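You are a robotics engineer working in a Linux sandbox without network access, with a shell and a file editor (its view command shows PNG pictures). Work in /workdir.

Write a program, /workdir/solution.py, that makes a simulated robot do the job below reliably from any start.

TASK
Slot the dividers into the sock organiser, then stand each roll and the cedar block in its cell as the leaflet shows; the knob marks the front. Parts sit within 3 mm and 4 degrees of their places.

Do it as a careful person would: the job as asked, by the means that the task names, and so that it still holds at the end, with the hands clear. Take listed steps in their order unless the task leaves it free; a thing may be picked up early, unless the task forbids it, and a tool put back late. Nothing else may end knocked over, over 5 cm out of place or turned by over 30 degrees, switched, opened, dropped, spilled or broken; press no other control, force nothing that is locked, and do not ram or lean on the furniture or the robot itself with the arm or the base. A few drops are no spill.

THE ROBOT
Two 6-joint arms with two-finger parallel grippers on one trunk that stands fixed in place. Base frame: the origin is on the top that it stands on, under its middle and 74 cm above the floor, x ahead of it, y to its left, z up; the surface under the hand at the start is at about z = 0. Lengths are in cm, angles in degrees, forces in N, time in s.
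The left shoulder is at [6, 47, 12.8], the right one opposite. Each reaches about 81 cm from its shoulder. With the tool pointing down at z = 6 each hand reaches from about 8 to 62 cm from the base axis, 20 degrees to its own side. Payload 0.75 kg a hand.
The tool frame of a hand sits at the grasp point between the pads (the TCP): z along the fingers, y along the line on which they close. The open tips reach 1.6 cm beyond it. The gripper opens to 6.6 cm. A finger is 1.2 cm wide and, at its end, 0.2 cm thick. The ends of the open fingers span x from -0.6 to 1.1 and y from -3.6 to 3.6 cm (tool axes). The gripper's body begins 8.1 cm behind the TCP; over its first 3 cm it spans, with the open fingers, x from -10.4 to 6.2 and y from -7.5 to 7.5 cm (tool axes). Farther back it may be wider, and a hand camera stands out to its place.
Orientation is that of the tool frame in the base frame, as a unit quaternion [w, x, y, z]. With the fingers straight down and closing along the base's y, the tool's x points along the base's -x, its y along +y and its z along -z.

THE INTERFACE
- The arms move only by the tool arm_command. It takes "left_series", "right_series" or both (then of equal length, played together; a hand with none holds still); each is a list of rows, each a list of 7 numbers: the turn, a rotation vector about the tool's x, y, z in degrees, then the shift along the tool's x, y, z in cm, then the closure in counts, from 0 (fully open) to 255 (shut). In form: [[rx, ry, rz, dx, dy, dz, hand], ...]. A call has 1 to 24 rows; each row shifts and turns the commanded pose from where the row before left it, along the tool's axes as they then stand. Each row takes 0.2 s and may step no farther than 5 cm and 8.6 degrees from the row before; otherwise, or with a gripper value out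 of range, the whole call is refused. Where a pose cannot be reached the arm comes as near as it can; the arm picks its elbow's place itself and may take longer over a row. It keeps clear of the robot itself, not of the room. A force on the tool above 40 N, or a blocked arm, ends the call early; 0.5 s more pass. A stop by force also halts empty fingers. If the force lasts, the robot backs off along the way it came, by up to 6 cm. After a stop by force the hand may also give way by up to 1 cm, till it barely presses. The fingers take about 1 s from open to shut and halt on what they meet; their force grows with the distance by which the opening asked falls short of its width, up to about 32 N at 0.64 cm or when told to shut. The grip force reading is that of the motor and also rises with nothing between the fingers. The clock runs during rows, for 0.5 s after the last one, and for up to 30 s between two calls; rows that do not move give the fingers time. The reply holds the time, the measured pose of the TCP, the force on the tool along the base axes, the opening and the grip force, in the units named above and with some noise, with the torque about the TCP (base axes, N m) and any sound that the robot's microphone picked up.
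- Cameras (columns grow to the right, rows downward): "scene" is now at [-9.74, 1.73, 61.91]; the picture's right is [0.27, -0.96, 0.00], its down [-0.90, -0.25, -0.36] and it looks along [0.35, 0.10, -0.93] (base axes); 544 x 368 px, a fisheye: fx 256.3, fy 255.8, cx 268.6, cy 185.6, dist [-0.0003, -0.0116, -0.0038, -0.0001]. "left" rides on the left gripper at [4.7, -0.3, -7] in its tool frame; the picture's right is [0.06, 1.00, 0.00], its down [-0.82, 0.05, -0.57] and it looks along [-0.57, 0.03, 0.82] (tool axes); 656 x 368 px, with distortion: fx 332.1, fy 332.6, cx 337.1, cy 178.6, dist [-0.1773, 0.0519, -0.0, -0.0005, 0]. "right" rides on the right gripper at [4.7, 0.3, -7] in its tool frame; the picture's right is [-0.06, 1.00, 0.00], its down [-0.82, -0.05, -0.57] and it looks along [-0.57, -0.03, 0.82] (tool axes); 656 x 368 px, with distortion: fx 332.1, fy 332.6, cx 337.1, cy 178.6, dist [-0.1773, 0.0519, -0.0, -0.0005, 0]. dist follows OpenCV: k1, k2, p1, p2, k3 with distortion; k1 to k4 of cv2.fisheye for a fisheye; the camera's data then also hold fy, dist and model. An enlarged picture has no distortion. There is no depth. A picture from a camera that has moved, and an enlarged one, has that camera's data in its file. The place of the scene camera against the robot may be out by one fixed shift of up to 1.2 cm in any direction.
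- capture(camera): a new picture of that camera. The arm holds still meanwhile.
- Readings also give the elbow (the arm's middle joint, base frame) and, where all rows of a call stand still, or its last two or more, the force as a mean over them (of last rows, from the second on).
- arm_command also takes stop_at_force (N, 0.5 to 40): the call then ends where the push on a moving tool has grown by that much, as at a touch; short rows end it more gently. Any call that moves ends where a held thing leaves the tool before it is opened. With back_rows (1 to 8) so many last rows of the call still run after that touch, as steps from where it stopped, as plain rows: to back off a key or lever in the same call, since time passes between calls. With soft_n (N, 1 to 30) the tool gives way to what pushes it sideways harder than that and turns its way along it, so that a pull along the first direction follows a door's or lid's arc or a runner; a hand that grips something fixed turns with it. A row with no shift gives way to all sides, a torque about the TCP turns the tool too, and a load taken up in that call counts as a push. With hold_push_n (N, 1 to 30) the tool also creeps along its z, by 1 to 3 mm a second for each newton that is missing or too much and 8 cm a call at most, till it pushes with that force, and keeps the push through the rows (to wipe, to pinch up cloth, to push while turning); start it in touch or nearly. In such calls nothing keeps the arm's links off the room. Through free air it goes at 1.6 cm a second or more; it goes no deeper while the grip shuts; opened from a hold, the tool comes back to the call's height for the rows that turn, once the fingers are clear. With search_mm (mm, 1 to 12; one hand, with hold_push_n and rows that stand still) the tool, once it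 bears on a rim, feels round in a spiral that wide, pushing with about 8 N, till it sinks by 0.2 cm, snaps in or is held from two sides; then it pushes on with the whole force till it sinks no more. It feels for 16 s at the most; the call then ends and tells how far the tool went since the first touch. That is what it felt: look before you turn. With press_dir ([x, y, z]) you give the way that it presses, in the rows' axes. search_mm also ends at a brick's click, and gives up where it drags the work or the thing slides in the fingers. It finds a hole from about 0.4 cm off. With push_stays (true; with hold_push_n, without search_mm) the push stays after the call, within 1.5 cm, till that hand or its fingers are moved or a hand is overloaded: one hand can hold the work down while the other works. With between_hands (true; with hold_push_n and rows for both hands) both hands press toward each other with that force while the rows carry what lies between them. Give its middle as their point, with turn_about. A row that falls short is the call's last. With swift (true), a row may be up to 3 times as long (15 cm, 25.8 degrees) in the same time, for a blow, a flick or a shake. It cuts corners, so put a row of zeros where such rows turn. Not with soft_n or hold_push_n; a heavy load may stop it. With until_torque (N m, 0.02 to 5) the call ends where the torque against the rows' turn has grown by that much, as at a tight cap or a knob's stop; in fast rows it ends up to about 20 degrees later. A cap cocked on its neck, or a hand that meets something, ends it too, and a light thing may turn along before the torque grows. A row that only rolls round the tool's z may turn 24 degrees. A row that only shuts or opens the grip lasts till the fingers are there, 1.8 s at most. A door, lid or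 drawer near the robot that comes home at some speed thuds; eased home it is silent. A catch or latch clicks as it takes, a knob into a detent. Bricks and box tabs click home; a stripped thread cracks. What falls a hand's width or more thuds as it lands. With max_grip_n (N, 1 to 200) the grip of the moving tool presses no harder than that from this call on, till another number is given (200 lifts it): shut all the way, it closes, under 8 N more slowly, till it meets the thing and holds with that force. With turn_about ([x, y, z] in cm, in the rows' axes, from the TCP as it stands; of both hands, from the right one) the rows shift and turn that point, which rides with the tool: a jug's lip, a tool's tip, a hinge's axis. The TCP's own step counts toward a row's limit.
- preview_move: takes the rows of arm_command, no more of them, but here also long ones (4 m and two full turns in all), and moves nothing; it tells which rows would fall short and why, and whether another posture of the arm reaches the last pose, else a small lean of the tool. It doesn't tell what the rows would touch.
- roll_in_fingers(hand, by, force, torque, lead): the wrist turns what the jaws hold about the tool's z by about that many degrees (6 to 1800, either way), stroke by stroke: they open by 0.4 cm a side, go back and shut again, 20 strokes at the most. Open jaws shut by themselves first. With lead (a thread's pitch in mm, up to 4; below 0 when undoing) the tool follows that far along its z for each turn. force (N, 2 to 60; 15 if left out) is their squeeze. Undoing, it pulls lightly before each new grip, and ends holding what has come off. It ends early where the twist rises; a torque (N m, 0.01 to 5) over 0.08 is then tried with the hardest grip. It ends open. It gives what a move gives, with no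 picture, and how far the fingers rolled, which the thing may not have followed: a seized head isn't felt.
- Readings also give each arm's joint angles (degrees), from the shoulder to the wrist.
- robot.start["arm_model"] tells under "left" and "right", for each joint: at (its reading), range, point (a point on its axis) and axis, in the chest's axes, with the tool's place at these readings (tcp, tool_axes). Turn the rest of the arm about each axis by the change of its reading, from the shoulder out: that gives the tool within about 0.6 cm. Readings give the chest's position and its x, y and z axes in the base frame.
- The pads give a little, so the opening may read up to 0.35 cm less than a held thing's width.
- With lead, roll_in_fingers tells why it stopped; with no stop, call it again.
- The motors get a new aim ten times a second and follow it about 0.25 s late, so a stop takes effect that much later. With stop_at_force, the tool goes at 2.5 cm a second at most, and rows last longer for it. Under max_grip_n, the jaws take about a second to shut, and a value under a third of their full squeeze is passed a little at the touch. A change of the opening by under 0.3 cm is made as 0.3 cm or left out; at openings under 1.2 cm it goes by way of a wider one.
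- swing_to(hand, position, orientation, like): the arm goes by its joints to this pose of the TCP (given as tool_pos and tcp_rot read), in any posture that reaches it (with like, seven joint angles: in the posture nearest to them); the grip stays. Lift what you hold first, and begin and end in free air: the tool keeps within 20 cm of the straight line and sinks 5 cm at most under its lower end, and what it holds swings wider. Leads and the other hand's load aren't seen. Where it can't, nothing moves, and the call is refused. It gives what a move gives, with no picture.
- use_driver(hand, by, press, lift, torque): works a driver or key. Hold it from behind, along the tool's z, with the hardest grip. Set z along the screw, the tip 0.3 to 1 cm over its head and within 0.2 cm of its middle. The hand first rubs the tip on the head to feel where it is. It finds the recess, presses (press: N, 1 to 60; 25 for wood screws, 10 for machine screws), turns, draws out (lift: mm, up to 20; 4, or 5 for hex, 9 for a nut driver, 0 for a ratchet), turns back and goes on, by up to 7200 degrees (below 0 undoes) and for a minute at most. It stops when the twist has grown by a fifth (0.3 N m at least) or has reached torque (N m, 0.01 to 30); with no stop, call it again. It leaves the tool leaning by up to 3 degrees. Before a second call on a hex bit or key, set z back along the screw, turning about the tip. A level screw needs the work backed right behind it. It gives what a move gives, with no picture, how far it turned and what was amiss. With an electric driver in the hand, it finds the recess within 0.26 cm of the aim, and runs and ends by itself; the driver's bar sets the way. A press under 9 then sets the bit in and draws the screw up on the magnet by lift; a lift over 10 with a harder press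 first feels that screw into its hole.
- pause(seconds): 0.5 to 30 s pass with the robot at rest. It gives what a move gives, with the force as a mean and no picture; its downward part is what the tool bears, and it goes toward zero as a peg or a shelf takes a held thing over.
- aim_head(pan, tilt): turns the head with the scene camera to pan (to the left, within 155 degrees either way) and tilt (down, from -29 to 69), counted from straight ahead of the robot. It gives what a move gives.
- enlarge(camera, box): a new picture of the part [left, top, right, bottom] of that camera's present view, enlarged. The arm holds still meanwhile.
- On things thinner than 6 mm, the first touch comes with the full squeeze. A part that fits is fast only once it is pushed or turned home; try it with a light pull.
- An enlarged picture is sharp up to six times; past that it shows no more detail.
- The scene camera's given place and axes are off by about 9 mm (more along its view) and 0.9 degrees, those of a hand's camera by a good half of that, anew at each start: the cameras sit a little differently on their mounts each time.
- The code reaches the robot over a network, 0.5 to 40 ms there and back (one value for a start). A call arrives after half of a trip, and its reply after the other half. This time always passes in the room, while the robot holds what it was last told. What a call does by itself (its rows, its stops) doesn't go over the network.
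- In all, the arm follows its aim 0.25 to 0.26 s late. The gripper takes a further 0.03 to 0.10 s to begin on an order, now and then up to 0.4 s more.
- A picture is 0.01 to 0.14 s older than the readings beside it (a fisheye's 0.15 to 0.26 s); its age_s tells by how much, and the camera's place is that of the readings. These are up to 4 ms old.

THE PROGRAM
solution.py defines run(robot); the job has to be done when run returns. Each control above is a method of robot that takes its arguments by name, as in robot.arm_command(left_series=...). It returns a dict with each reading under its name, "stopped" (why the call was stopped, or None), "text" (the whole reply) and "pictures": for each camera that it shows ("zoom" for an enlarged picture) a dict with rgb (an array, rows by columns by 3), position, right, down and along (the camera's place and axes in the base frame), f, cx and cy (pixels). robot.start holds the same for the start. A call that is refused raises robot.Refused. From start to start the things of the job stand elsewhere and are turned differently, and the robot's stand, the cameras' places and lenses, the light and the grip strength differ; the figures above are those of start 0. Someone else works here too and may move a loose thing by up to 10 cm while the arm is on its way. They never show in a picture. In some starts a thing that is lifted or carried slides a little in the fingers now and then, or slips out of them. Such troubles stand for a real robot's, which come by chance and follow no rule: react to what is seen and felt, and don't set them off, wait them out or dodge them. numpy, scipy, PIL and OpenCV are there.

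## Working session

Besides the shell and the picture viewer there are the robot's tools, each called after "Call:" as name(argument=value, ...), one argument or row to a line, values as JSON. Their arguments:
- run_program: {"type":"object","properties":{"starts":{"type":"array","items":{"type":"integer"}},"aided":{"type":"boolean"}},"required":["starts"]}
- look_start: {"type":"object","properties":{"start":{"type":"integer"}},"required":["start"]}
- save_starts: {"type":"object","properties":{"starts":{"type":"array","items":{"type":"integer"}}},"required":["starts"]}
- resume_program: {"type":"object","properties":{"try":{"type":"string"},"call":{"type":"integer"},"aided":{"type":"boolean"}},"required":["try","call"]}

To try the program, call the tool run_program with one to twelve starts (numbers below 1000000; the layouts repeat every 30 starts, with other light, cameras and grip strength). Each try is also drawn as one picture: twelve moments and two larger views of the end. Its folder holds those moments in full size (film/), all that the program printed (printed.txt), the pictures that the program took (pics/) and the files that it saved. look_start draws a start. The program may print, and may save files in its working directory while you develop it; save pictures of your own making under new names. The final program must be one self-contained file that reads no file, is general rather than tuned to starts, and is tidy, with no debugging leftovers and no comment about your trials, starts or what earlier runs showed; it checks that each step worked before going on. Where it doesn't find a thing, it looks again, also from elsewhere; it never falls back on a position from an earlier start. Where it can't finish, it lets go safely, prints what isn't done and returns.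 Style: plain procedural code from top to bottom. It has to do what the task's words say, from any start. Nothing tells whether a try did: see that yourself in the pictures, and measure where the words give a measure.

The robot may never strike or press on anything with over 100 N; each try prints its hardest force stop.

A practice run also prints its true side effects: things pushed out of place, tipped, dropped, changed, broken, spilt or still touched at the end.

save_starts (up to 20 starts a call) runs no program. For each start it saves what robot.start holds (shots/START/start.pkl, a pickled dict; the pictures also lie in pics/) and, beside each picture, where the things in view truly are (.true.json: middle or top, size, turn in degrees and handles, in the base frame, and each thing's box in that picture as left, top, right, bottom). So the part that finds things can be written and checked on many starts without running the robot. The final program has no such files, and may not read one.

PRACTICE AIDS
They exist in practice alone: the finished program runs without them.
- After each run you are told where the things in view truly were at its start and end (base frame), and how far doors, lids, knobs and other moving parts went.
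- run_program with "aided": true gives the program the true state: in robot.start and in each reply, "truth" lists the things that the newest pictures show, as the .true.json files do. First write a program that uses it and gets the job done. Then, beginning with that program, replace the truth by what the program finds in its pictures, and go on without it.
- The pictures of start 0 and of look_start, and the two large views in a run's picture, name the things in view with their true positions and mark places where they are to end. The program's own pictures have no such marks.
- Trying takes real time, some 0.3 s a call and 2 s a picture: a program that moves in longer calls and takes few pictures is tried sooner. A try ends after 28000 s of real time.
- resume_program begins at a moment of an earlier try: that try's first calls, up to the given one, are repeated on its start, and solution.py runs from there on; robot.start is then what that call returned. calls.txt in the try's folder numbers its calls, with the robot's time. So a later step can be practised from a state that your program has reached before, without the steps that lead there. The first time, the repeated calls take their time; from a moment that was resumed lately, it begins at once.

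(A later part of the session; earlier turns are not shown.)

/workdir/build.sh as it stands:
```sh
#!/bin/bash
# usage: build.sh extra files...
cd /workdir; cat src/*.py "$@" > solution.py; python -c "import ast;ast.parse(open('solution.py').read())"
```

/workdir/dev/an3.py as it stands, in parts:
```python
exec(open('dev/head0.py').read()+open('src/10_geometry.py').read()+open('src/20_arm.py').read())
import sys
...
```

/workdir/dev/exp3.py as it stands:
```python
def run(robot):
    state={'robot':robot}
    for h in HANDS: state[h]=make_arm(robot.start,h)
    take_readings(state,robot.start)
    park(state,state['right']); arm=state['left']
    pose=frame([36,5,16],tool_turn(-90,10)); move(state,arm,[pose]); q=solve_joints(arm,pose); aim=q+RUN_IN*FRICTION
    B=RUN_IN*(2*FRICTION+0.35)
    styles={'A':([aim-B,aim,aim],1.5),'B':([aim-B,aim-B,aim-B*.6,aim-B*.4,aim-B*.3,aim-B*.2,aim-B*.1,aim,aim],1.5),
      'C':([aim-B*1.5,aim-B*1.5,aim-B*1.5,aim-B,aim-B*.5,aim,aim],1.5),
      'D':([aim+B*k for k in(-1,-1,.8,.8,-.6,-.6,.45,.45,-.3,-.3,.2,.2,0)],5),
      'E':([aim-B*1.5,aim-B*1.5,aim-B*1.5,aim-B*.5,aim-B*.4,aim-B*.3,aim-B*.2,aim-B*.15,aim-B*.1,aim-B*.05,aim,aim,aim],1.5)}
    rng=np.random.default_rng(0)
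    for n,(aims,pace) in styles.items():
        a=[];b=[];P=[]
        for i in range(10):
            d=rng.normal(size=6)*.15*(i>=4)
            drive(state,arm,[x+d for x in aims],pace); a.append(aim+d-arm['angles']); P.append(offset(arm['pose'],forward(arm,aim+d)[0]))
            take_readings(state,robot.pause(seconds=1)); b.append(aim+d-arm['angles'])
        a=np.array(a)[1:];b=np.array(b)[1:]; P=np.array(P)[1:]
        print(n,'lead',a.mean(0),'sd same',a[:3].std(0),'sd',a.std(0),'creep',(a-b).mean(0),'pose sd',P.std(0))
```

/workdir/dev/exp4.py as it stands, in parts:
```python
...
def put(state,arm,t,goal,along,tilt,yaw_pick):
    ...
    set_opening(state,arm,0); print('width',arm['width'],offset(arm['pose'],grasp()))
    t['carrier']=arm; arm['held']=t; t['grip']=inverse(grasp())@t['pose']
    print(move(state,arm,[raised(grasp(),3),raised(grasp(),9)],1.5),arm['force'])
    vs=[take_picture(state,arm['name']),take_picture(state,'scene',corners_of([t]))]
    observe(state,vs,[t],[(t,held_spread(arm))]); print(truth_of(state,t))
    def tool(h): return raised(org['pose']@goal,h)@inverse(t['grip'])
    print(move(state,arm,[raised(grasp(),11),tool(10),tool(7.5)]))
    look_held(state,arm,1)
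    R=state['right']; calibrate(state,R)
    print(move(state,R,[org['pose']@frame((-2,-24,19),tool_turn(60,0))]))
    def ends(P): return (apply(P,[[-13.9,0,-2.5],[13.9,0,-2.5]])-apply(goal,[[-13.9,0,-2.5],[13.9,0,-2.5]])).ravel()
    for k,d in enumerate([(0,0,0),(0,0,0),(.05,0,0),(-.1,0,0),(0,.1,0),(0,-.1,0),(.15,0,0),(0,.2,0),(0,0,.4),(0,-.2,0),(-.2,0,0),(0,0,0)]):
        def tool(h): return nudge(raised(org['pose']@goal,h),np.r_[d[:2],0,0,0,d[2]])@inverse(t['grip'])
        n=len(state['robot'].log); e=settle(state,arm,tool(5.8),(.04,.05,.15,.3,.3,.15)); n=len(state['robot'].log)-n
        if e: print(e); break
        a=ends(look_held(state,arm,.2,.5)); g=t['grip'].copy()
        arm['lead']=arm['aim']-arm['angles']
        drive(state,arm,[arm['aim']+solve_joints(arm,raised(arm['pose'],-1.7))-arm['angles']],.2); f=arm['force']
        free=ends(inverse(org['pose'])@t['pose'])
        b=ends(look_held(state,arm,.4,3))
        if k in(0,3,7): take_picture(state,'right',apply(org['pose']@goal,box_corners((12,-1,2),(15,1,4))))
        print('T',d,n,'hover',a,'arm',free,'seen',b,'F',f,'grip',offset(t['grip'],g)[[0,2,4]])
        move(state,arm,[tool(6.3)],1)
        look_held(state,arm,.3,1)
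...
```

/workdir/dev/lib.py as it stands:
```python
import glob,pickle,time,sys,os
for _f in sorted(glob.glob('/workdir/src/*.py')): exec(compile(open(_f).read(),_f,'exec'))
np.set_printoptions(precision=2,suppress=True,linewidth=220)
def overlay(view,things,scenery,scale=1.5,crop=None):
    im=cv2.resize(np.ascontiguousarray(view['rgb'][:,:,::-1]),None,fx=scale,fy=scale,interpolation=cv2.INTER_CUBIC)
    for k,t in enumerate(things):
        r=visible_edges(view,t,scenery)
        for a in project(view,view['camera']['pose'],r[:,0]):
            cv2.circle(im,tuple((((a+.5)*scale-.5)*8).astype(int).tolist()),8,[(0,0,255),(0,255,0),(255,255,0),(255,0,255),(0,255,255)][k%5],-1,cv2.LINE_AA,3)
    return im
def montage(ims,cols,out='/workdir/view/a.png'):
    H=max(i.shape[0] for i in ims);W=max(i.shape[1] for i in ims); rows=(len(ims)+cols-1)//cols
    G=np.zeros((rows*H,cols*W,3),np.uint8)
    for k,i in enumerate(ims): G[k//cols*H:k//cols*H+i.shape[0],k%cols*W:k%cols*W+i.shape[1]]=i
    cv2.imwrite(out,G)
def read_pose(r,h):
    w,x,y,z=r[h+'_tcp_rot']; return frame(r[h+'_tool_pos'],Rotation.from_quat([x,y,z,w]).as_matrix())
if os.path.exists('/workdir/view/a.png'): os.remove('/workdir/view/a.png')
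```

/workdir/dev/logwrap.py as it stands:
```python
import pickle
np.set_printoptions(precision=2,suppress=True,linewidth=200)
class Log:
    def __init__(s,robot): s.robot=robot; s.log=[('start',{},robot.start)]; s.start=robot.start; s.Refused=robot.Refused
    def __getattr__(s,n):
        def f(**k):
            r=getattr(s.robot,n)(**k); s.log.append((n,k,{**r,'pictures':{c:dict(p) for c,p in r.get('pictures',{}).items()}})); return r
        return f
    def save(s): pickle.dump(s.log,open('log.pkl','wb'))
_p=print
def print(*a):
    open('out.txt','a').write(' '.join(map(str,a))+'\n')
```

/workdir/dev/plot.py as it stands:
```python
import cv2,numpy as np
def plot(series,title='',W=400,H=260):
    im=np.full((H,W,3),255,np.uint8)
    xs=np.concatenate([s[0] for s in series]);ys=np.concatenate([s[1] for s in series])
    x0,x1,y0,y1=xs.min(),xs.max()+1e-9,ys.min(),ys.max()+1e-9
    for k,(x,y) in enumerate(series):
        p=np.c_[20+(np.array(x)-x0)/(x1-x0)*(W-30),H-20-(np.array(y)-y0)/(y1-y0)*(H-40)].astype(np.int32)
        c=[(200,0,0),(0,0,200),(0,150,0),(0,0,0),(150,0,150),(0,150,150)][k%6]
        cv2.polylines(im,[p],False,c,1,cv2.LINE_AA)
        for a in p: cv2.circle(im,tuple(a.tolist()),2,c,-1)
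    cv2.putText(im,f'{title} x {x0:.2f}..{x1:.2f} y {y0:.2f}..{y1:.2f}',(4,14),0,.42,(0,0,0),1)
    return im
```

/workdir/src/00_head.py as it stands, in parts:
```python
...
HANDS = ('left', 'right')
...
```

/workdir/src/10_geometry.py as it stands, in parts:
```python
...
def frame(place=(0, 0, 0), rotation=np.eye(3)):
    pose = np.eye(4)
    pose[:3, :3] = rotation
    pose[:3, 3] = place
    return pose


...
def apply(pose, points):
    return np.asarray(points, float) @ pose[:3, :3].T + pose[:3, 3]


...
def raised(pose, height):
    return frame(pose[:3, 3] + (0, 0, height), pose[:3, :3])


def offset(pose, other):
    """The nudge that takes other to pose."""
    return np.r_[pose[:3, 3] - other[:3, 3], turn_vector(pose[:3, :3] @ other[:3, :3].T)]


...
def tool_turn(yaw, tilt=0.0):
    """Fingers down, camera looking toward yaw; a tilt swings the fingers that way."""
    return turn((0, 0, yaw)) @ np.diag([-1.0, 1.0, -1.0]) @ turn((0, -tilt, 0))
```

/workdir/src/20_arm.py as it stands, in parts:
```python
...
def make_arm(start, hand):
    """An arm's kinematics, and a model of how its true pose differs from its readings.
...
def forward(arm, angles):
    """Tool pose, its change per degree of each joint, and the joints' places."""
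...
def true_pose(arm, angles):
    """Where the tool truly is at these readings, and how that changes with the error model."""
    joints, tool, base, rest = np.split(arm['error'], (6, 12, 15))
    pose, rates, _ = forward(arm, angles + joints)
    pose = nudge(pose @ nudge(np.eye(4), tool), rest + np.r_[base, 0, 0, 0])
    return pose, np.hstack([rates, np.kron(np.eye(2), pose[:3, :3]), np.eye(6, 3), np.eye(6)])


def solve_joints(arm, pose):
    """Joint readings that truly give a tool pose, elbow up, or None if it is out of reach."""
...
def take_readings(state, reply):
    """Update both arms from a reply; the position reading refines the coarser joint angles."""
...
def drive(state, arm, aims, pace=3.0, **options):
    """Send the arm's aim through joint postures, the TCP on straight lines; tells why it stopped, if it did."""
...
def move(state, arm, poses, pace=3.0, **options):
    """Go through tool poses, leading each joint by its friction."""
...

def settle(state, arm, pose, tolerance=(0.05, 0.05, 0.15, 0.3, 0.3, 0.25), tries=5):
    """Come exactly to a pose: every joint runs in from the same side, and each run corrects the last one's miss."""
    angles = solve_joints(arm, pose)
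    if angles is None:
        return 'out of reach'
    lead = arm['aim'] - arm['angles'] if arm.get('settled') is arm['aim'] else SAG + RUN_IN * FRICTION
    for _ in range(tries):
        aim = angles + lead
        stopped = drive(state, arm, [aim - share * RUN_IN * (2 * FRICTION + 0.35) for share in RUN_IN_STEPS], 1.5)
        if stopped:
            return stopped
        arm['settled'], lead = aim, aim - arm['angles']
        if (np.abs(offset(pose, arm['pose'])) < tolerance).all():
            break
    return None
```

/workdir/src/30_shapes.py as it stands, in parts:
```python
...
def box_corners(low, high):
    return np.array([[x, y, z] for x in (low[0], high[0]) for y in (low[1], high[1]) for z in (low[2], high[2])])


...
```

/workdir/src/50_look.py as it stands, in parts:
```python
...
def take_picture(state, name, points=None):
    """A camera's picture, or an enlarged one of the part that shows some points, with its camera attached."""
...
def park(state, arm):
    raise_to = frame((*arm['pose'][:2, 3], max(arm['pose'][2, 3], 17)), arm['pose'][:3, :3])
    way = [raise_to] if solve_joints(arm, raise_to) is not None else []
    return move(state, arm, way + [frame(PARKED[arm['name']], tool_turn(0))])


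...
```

View /workdir/view/a.png

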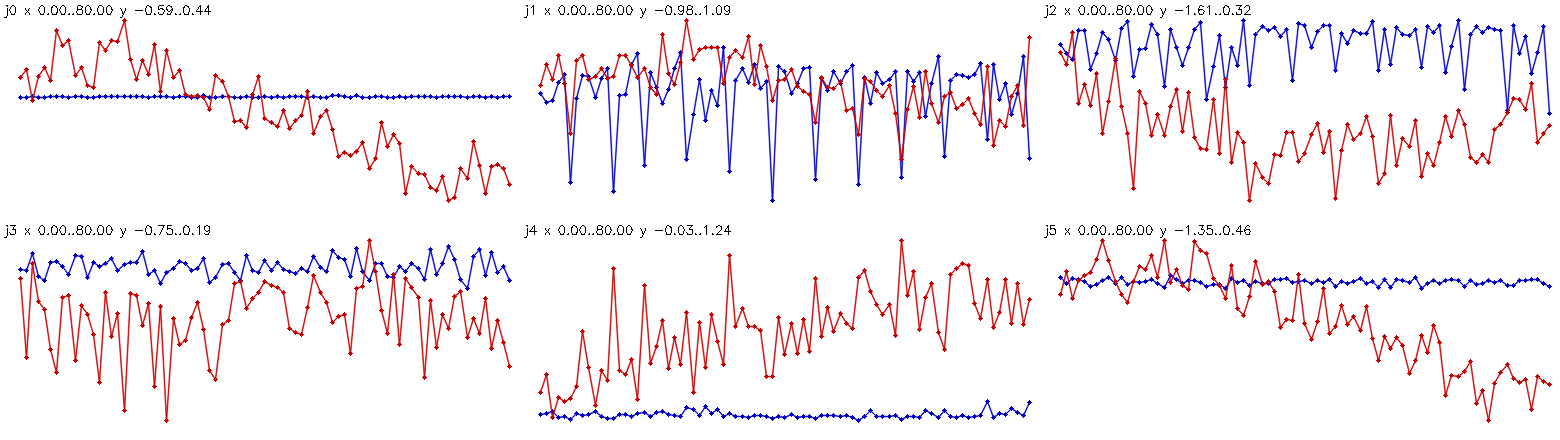

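```bash
cd /workdir && cat > dev/exp5.py <<'E'
def run(robot):
    state={'robot':robot}
    for h in HANDS: state[h]=make_arm(robot.start,h)
    take_readings(state,robot.start)
    park(state,state['right']); arm=state['left']; out={}
    for name,dz,d0,pace,hold in(('v.1',.1,0,3,0),('v.3',.3,0,3,0),('v.3+j0',.3,.03,3,0),('v.6+j0',.6,.03,3,0),('v.3 hold',.3,.03,3,2),('updown',0,.03,3,1)):
        pose=frame([30,5,24],tool_turn(-90,5)); settle(state,arm,pose,tries=1); lead=arm['aim']-arm['angles']; rows=[]
        for i in range(1,17):
            q=solve_joints(arm,raised(pose,-dz*i))+[d0*i,0,0,0,0,0]
            pre=[solve_joints(arm,raised(pose,.6))+[d0*i,0,0,0,0,0]+lead] if name=='updown' else []
            drive(state,arm,pre+[q+lead]*(1+hold),pace); rows.append(np.r_[arm['angles']-q,offset(arm['pose'],forward(arm,q)[0])])
        out[name]=np.array(rows)
    pickle.dump(out,open('steps.pkl','wb'))
E
./build.sh dev/logwrap.py dev/exp5.py
```

```text
(no output)
```

Call:
run_program(
  starts=[0],
  aided=true,
)

```text
start 0: the program ran to its end; ended at 109 s after 104 calls; force stops 0; side effects: none; picture: runs/014_start0/film.png
truly, at the start (base frame, cm): sock organiser middle [31.5, 2.0, 4.4], turned -90.0 degrees; long divider middle [37.8, 33.8, 2.9], turned -90.0 degrees; long divider middle [33.8, 33.8, 2.9], turned -90.0 degrees; short divider middle [29.8, 33.8, 2.9], turned -90.0 degrees; short divider middle [25.8, 33.9, 2.9], turned -90.0 degrees; short divider middle [21.8, 33.9, 2.9], turned -90.0 degrees; sock roll middle [30.5, -37.2, 4.0], turned -90.0 degrees; sock roll middle [38.7, -20.8, 4.0], turned -90.0 degrees; sock roll middle [22.3, -29.0, 4.0], turned -90.0 degrees; sock roll middle [38.7, -37.2,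 4.0], turned -90.0 degrees; sock roll middle [38.7, -29.0, 4.0], turned -90.0 degrees; sock roll middle [22.3, -37.2, 4.0], turned -90.0 degrees; rolled tie middle [30.5, -20.8, 4.2], turned -90.0 degrees; rolled tie middle [22.3, -20.8, 4.2], turned -90.0 degrees; cedar block middle [30.5, -29.0, 3.9], turned -90.0 degrees; sock tray middle [30.5, -29.0, 0.6], turned -90.0 degrees
truly, at the end (base frame, cm): sock organiser middle [31.5, 2.0, 4.4], turned -90.0 degrees; long divider middle [37.8, 33.8, 2.9], turned -90.0 degrees; long divider middle [33.8, 33.8, 2.9], turned -90.0 degrees; short divider middle [29.8, 33.8, 2.9], turned -90.0 degrees; short divider middle [25.8, 33.9, 2.9], turned -90.0 degrees; short divider middle [21.8, 33.9, 2.9], turned -90.0 degrees; sock roll middle [30.5, -37.2, 4.0], turned -90.0 degrees; sock roll middle [38.7, -20.8, 4.0], turned -90.0 degrees; sock roll middle [22.3, -29.0, 4.0], turned -90.0 degrees; sock roll middle [38.7, -37.2, 4.0], turned -90.0 degrees; sock roll middle [38.7, -29.0, 4.0], turned -90.0 degrees; sock roll middle [22.3, -37.2, 4.0], turned -90.0 degrees; rolled tie middle [30.5, -20.8, 4.2], turned -90.0 degrees; rolled tie middle [22.3, -20.8, 4.2], turned -90.0 degrees; cedar block middle [30.5, -29.0, 3.9], turned -90.0 degrees; sock tray middle [30.5, -29.0, 0.6], turned -90.0 degrees
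```

```bash
cd /workdir && cat > dev/an8.py <<'E'
exec(open('dev/lib.py').read()); exec(open('dev/plot.py').read())
D=pickle.load(open(sorted(glob.glob('runs/*/steps.pkl'))[-1],'rb')); ims=[]
for n,r in D.items():
    x=np.arange(len(r)); ims.append(plot([(x,r[:,6+j]) for j in range(3)],n,400,200)); print(n,'joint sd',r[:,:6].std(0),'pose sd',r[:,6:].std(0))
montage(ims,3)
E
python dev/an8.py
```

```text
v.1 joint sd [0.02 0.21 0.22 0.09 0.2  0.03] pose sd [0.03 0.02 0.19 0.28 0.13 0.03]
v.3 joint sd [0.06 0.19 0.31 0.05 0.17 0.08] pose sd [0.06 0.05 0.24 0.28 0.14 0.06]
v.3+j0 joint sd [0.12 0.32 0.18 0.02 0.11 0.1 ] pose sd [0.09 0.06 0.27 0.3  0.18 0.08]
v.6+j0 joint sd [0.13 0.32 0.34 0.06 0.22 0.16] pose sd [0.07 0.1  0.19 0.22 0.13 0.12]
v.3 hold joint sd [0.1  0.31 0.34 0.01 0.24 0.18] pose sd [0.06 0.09 0.13 0.22 0.15 0.11]
updown joint sd [0.04 0.04 0.24 0.04 0.21 0.09] pose sd [0.03 0.04 0.12 0.1  0.07 0.1 ]
```

View /workdir/view/a.png

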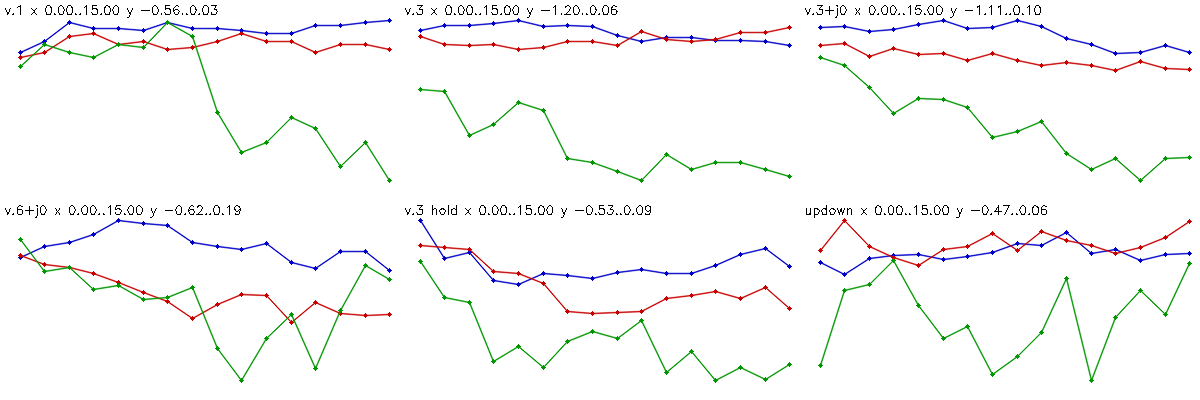

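```bash
cd /workdir && python - <<'E'
s=open('src/20_arm.py').read()
a=s.index('def settle(')
s=s[:a]+'''def edge_toward(state, arm, pose, drop=0.0, bob=0.0):
    """One small step that takes out most of the sideways miss to a pose and goes down by drop."""
    miss = np.clip(0.7 * offset(pose, arm['pose']), -0.5, 0.5)
    miss[2] = -drop
    rates = true_pose(arm, arm['angles'])[1][:, :6]
    aim = arm['aim'] + np.linalg.solve(rates, miss)
    way = [aim + np.linalg.solve(rates, (0, 0, bob, 0, 0, 0))] if bob else []
    return drive(state, arm, way + [aim, aim])


def settle(state, arm, pose, tolerance, tries=14):
    """Creep up on a pose till the tool is within the tolerance; bobbing keeps the joints from sticking."""
    for _ in range(tries):
        miss = offset(pose, arm['pose'])
        if (np.abs(miss) < tolerance).all():
            break
        stopped = edge_toward(state, arm, pose, np.clip(-0.8 * miss[2], -0.8, 0.8), 0.5)
        if stopped:
            return stopped
    return None


'''
open('src/20_arm.py','w').write(s)
s=open('src/00_head.py').read()
import re
s=re.sub(r'RUN_IN.*\n','',s)
open('src/00_head.py','w').write(s)
s=open('dev/exp4.py').read()
a=s.index("    R=state['right']"); b=s.index("    def ends(P)")
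s=s[:a]+s[b:]
s=s.replace("[(0,0,0),(0,0,0),(.05,0,0),(-.1,0,0),(0,.1,0),(0,-.1,0),(.15,0,0),(0,.2,0),(0,0,.4),(0,-.2,0),(-.2,0,0),(0,0,0)]","[(0,0,0)]*4+[(0,.1,0),(0,.2,0),(0,.3,0),(0,-.1,0),(.1,0,0),(-.1,0,0),(0,-.2,0),(0,0,0)]")
s=s.replace("tool(5.8),(.04,.05,.15,.3,.3,.15))","tool(5.6),(.04,.04,.2,.25,.25,.15))")
s=s.replace("""        drive(state,arm,[arm['aim']+solve_joints(arm,raised(arm['pose'],-1.7))-arm['angles']],.2); f=arm['force']""","""        for i in range(10):
            edge_toward(state,arm,tool(4.2),.3); f=arm['force']
            if arm['pose'][2,3]<tool(4.3)[2,3]: break""")
s=s.replace("        if k in(0,3,7): take_picture(state,'right',apply(org['pose']@goal,box_corners((12,-1,2),(15,1,4))))\n","")
s=s.replace("move(state,arm,[tool(6.3)],1)","move(state,arm,[tool(7),tool(6)],1)")
s=s.replace("print('T',d,n,'hover',a,'arm',free,'seen',b,'F',f,'grip',offset(t['grip'],g)[[0,2,4]])","print('T',d,n,i,'hover',a,'arm',free[[0,3,1]],'seen',b,'pivot',offset(t['grip'],g)[[4]])")
open('dev/exp4.py','w').write(s)
E
./build.sh dev/logwrap.py dev/hooks.py dev/exp4.py
```

```text
(no output)
```

Call:
run_program(
  starts=[3],
  aided=true,
)

```text
start 3: the program ran to its end; ended at 297 s after 322 calls; force stops 0; side effects: sd long is still touched; picture: runs/015_start3/film.png
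truly, at the start (base frame, cm): sock organiser middle [36.5, 2.0, 4.4], turned -90.0 degrees; long divider middle [44.6, 34.7, 2.9], turned -88.0 degrees; long divider middle [40.6, 34.5, 2.9], turned -88.0 degrees; short divider middle [36.6, 34.4, 2.9], turned -88.0 degrees; short divider middle [32.6, 34.3, 2.9], turned -88.0 degrees; short divider middle [28.6, 34.1, 2.9], turned -88.0 degrees; sock roll middle [35.5, -37.2, 4.0], turned -90.0 degrees; sock roll middle [43.7, -20.8, 4.0], turned -90.0 degrees; sock roll middle [27.3, -29.0, 4.0], turned -90.0 degrees; sock roll middle [43.7, -37.2, 4.0], turned -90.0 degrees; sock roll middle [43.7, -29.0, 4.0], turned -90.0 degrees; sock roll middle [27.3, -37.2, 4.0], turned -90.0 degrees; rolled tie middle [35.5, -20.8, 4.2], turned -90.0 degrees; rolled tie middle [27.3, -20.8, 4.2], turned -90.0 degrees; cedar block middle [35.5, -29.0, 3.9], turned -90.0 degrees; sock tray middle [35.5, -29.0, 0.6], turned -90.0 degrees
truly, at the end (base frame, cm): sock organiser middle [36.1, 2.5, 4.4], turned -90.0 degrees; long divider middle [33.8, 2.5, 8.9], turned -90.0 degrees; long divider middle [40.3, 34.5, 2.9], turned -88.0 degrees; short divider middle [36.3, 34.4, 2.9], turned -88.0 degrees; short divider middle [32.4, 34.2, 2.9], turned -88.0 degrees; short divider middle [28.4, 34.1, 2.9], turned -88.0 degrees; sock roll middle [35.5, -37.2, 4.0], turned -90.0 degrees; sock roll middle [43.7, -20.8, 4.0], turned -90.0 degrees; sock roll middle [27.3, -29.0, 4.0], turned -90.0 degrees; sock roll middle [43.7, -37.2, 4.0], turned -90.0 degrees; sock roll middle [43.7, -29.0, 4.0], turned -90.0 degrees; sock roll middle [27.3, -37.2, 4.0], turned -90.0 degrees; rolled tie middle [35.5, -20.8, 4.2], turned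 -90.0 degrees; rolled tie middle [27.3, -20.8, 4.2], turned -90.0 degrees; cedar block middle [35.5, -29.0, 3.9], turned -90.0 degrees; sock tray middle [35.5, -29.0, 0.6], turned -90.0 degrees
truly, parts that move: socket bar switch turns from -6 (shut) to 6 (open) degrees: -6 at the start, -6 to -6 on the way, -6 at the end
```

```bash
cd /workdir && d=$(ls -d runs/* | tail -1); echo $d; grep '^T\|reach' $d/out.txt
```

```text
runs/015_start3
T (0, 0, 0) 9 5 hover [0.02 0.04 5.52 0.01 0.04 5.51] arm [-0.08 -0.05  0.14] seen [-0.07  0.15  3.94 -0.04  0.15  3.7 ] pivot [0.01]
T (0, 0, 0) 14 8 hover [ 0.01 -0.1   5.75 -0.03 -0.1   5.79] arm [-0.    0.02 -0.07] seen [ 0.02 -0.07  3.89  0.04 -0.07  3.97] pivot [-0.04]
T (0, 0, 0) 6 4 hover [0.04 0.03 5.51 0.07 0.03 5.46] arm [-0.06 -0.    0.02] seen [-0.04  0.02  4.03  0.03  0.02  4.01] pivot [0.08]
T (0, 0, 0) 14 7 hover [-0.02  0.04  5.51  0.02  0.04  5.47] arm [-0.09 -0.05  0.14] seen [-0.06  0.09  3.89 -0.02  0.09  4.25] pivot [-1.01]
T (0, 0.1, 0) 3 5 hover [-0.03  0.08  5.56 -0.12  0.08  5.45] arm [0.01 0.07 0.08] seen [0.05 0.1  4.18 0.08 0.1  4.25] pivot [-0.01]
T (0, 0.2, 0) 11 8 hover [ 0.01  0.2   5.55 -0.03  0.2   5.54] arm [-0.09 -0.04  0.14] seen [-0.06  0.14  4.14 -0.01  0.14  3.87] pivot [0.36]
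T (0, 0.3, 0) 8 9 hover [0.03 0.3  5.56 0.04 0.3  5.61] arm [-0.03  0.06  0.21] seen [-0.01  0.5   5.2   0.04  0.66  2.23] pivot [6.08]
T (0, -0.1, 0) 14 8 hover [ 0.01 -0.1   5.74 -0.2  -0.1   5.74] arm [-0.01  0.03 -0.1 ] seen [-0.03 -0.12  4.04  0.03 -0.12  3.98] pivot [0.01]
T (0.1, 0, 0) 14 7 hover [0.1  0.07 5.65 0.05 0.07 5.4 ] arm [ 0.12  0.09 -0.12] seen [ 0.09 -0.11  3.96  0.09 -0.11  4.1 ] pivot [-0.11]
T (-0.1, 0, 0) 1 5 hover [-0.06  0.03  5.71 -0.04  0.03  5.66] arm [-0.1  -0.04  0.  ] seen [-0.05 -0.11  3.76 -0.19 -0.09  4.93] pivot [-2.56]
T (0, -0.2, 0) 10 5 hover [-0.04 -0.22  5.5   0.01 -0.22  5.4 ] arm [ 0.02 -0.06 -0.11] seen [ 0.04 -0.26  3.76 -0.14 -0.23  5.04] pivot [-2.85]
T (0, 0, 0) 13 8 hover [-0.01 -0.    5.68  0.09 -0.    5.8 ] arm [-0.05 -0.06  0.11] seen [-0.04  0.13  4.1  -0.02  0.13  3.88] pivot [0.13]
```

```bash
cd /workdir && python - <<'E'
import cv2,glob,numpy as np
a=cv2.imread('runs/015_start3/fit003_0.jpg'); b=cv2.imread(sorted(glob.glob('runs/015_start3/pics/*zoom.png'))[3]); print(a.shape,b.shape)
a=cv2.resize(a[110:430,80:440],None,fx=2,fy=2,interpolation=cv2.INTER_CUBIC)
b=cv2.resize(b,(640*b.shape[1]//b.shape[0],640))
cv2.imwrite('view/a.png',np.hstack([a,b]))
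E
```

```text
(544, 544, 3) (544, 544, 3)
```

View /workdir/view/a.png

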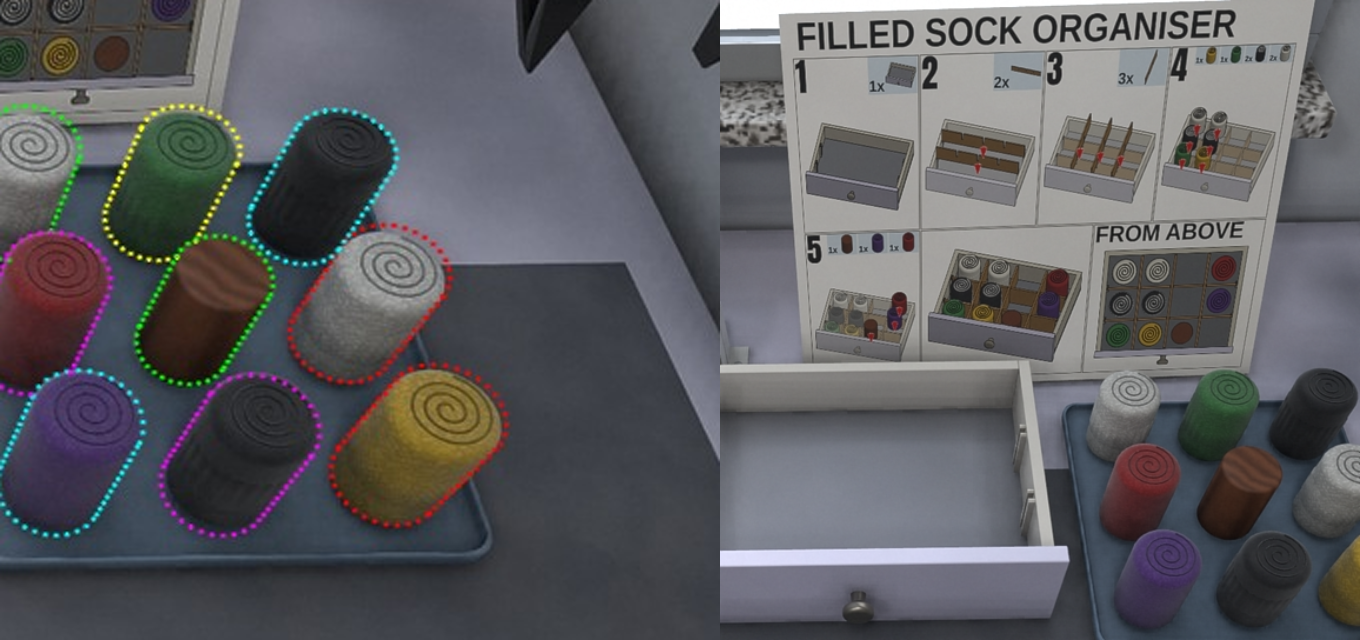

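```bash
cd /workdir && ls -la . src dev runs | head -100 && wc -l src/*.py dev/*.py
```

```text
.:
total 84
drwxr-xr-x  9 agent agent  4096 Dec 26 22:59 .
drwxr-xr-x 22 root  root   4096 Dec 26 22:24 ..
-rwxr-xr-x  1 agent agent   152 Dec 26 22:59 build.sh
drwxr-xr-x  2 agent agent  4096 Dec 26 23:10 dev
drwxr-xr-x  2 agent agent  4096 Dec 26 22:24 pics
drwxr-xr-x 18 agent agent  4096 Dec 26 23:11 runs
drwxr-xr-x 32 agent agent  4096 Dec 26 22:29 shots
-rw-r--r--  1 agent agent 42749 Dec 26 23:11 solution.py
drwxr-xr-x  2 agent agent  4096 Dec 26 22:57 src
drwxr-xr-x  3 agent agent  4096 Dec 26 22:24 start0
drwxr-xr-x  2 agent agent  4096 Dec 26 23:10 view

dev:
total 260
drwxr-xr-x 2 agent agent   4096 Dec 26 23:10 .
drwxr-xr-x 9 agent agent   4096 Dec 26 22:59 ..
-rw-r--r-- 1 agent agent    979 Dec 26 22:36 an1.py
-rw-r--r-- 1 agent agent    723 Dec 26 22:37 an2.py
-rw-r--r-- 1 agent agent   1356 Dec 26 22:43 an3.py
-rw-r--r-- 1 agent agent    412 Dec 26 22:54 an4.py
-rw-r--r-- 1 agent agent    800 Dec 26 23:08 an5.py
-rw-r--r-- 1 agent agent    544 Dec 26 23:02 an6.py
-rw-r--r-- 1 agent agent   1066 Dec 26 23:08 an7.py
-rw-r--r-- 1 agent agent    326 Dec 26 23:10 an8.py
-rw-r--r-- 1 agent agent   1644 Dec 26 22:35 base.py
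-rw-r--r-- 1 agent agent   1694 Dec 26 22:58 col1.py
-rw-r--r-- 1 agent agent   3152 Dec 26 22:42 collect.py
-rw-r--r-- 1 agent agent   1862 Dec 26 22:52 err1.py
-rw-r--r-- 1 agent agent   1913 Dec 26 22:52 exp1.py
-rw-r--r-- 1 agent agent   4642 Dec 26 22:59 exp2.py
-rw-r--r-- 1 agent agent   1292 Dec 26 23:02 exp3.py
-rw-r--r-- 1 agent agent   5049 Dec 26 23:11 exp4.py
-rw-r--r-- 1 agent agent    872 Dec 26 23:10 exp5.py
-rw-r--r-- 1 agent agent    733 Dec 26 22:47 fing0.py
-rw-r--r-- 1 agent agent    990 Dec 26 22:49 fing1.py
-rw-r--r-- 1 agent agent   3352 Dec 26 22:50 fing2.py
-rw-r--r-- 1 agent agent   1999 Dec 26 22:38 g1.py
-rw-r--r-- 1 agent agent   4679 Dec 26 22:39 g2.py
-rw-r--r-- 1 agent agent    613 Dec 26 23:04 grid.py
-rw-r--r-- 1 agent agent    616 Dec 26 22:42 head0.py
-rw-r--r-- 1 agent agent   1766 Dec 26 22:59 hooks.py
-rw-r--r-- 1 agent agent   1137 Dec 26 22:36 kin.py
-rw-r--r-- 1 agent agent   1166 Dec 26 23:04 lib.py
-rw-r--r-- 1 agent agent    546 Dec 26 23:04 logwrap.py
-rw-r--r-- 1 agent agent    452 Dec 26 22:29 mont.py
-rw-r--r-- 1 agent agent 105146 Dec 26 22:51 org1.pkl
-rw-r--r-- 1 agent agent   1812 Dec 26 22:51 org1.py
-rw-r--r-- 1 agent agent    694 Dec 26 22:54 plot.py
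-rw-r--r-- 1 agent agent   1030 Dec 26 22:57 srch1.py
-rw-r--r-- 1 agent agent    811 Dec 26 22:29 summ.py
-rw-r--r-- 1 agent agent   2683 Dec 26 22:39 vis0.py

runs:
total 72
drwxr-xr-x 18 agent agent 4096 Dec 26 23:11 .
drwxr-xr-x  9 agent agent 4096 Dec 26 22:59 ..
drwxr-xr-x  3 agent agent 4096 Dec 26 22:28 002_start1
drwxr-xr-x  4 agent agent 4096 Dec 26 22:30 004_start0
drwxr-xr-x  4 agent agent 4096 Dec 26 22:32 005_start0
drwxr-xr-x  4 agent agent 4096 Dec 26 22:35 006_start0
drwxr-xr-x  4 agent agent 4096 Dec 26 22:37 007_start0
drwxr-xr-x  4 agent agent 4096 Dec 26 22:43 008_start0
drwxr-xr-x  4 agent agent 4096 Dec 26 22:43 008_start11
drwxr-xr-x  4 agent agent 4096 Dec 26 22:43 008_start3
drwxr-xr-x  4 agent agent 4096 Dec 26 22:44 009_start3
drwxr-xr-x  4 agent agent 4096 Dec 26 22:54 010_start0
drwxr-xr-x  4 agent agent 4096 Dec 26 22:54 010_start11
drwxr-xr-x  4 agent agent 4096 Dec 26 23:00 011_start0
drwxr-xr-x  4 agent agent 4096 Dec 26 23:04 012_start0
drwxr-xr-x  4 agent agent 4096 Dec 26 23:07 013_start0
drwxr-xr-x  4 agent agent 4096 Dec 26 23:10 014_start0
drwxr-xr-x  4 agent agent 4096 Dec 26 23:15 015_start3

src:
total 56
drwxr-xr-x 2 agent agent 4096 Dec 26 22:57 .
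drwxr-xr-x 9 agent agent 4096 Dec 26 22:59 ..
-rw-r--r-- 1 agent agent 2094 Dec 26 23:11 00_head.py
-rw-r--r-- 1 agent agent 1483 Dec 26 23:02 10_geometry.py
-rw-r--r-- 1 agent agent 7158 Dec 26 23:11 20_arm.py
-rw-r--r-- 1 agent agent 7506 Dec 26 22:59 30_shapes.py
-rw-r--r-- 1 agent agent 8410 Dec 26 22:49 40_fit.py
-rw-r--r-- 1 agent agent 8737 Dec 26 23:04 50_look.py
   46 src/00_head.py
   57 src/10_geometry.py
  145 src/20_arm.py
  150 src/30_shapes.py
  155 src/40_fit.py
  175 src/50_look.py
   20 dev/an1.py
   17 dev/an2.py
   26 dev/an3.py
   10 dev/an4.py
   12 dev/an5.py
   10 dev/an6.py
   15 dev/an7.py
    5 dev/an8.py
   33 dev/base.py
   25 dev/col1.py
   65 dev/collect.py
   32 dev/err1.py
   38 dev/exp1.py
   74 dev/exp2.py
   20 dev/exp3.py
   79 dev/exp4.py
   13 dev/exp5.py
   15 dev/fing0.py
   16 dev/fing1.py
   57 dev/fing2.py
   24 dev/g1.py
   74 dev/g2.py
   13 dev/grid.py
   16 dev/head0.py
   22 dev/hooks.py
   27 dev/kin.py
   18 dev/lib.py
   12 dev/logwrap.py
   10 dev/mont.py
   26 dev/org1.py
   12 dev/plot.py
   12 dev/srch1.py
   17 dev/summ.py
   52 dev/vis0.py
 1645 total
```

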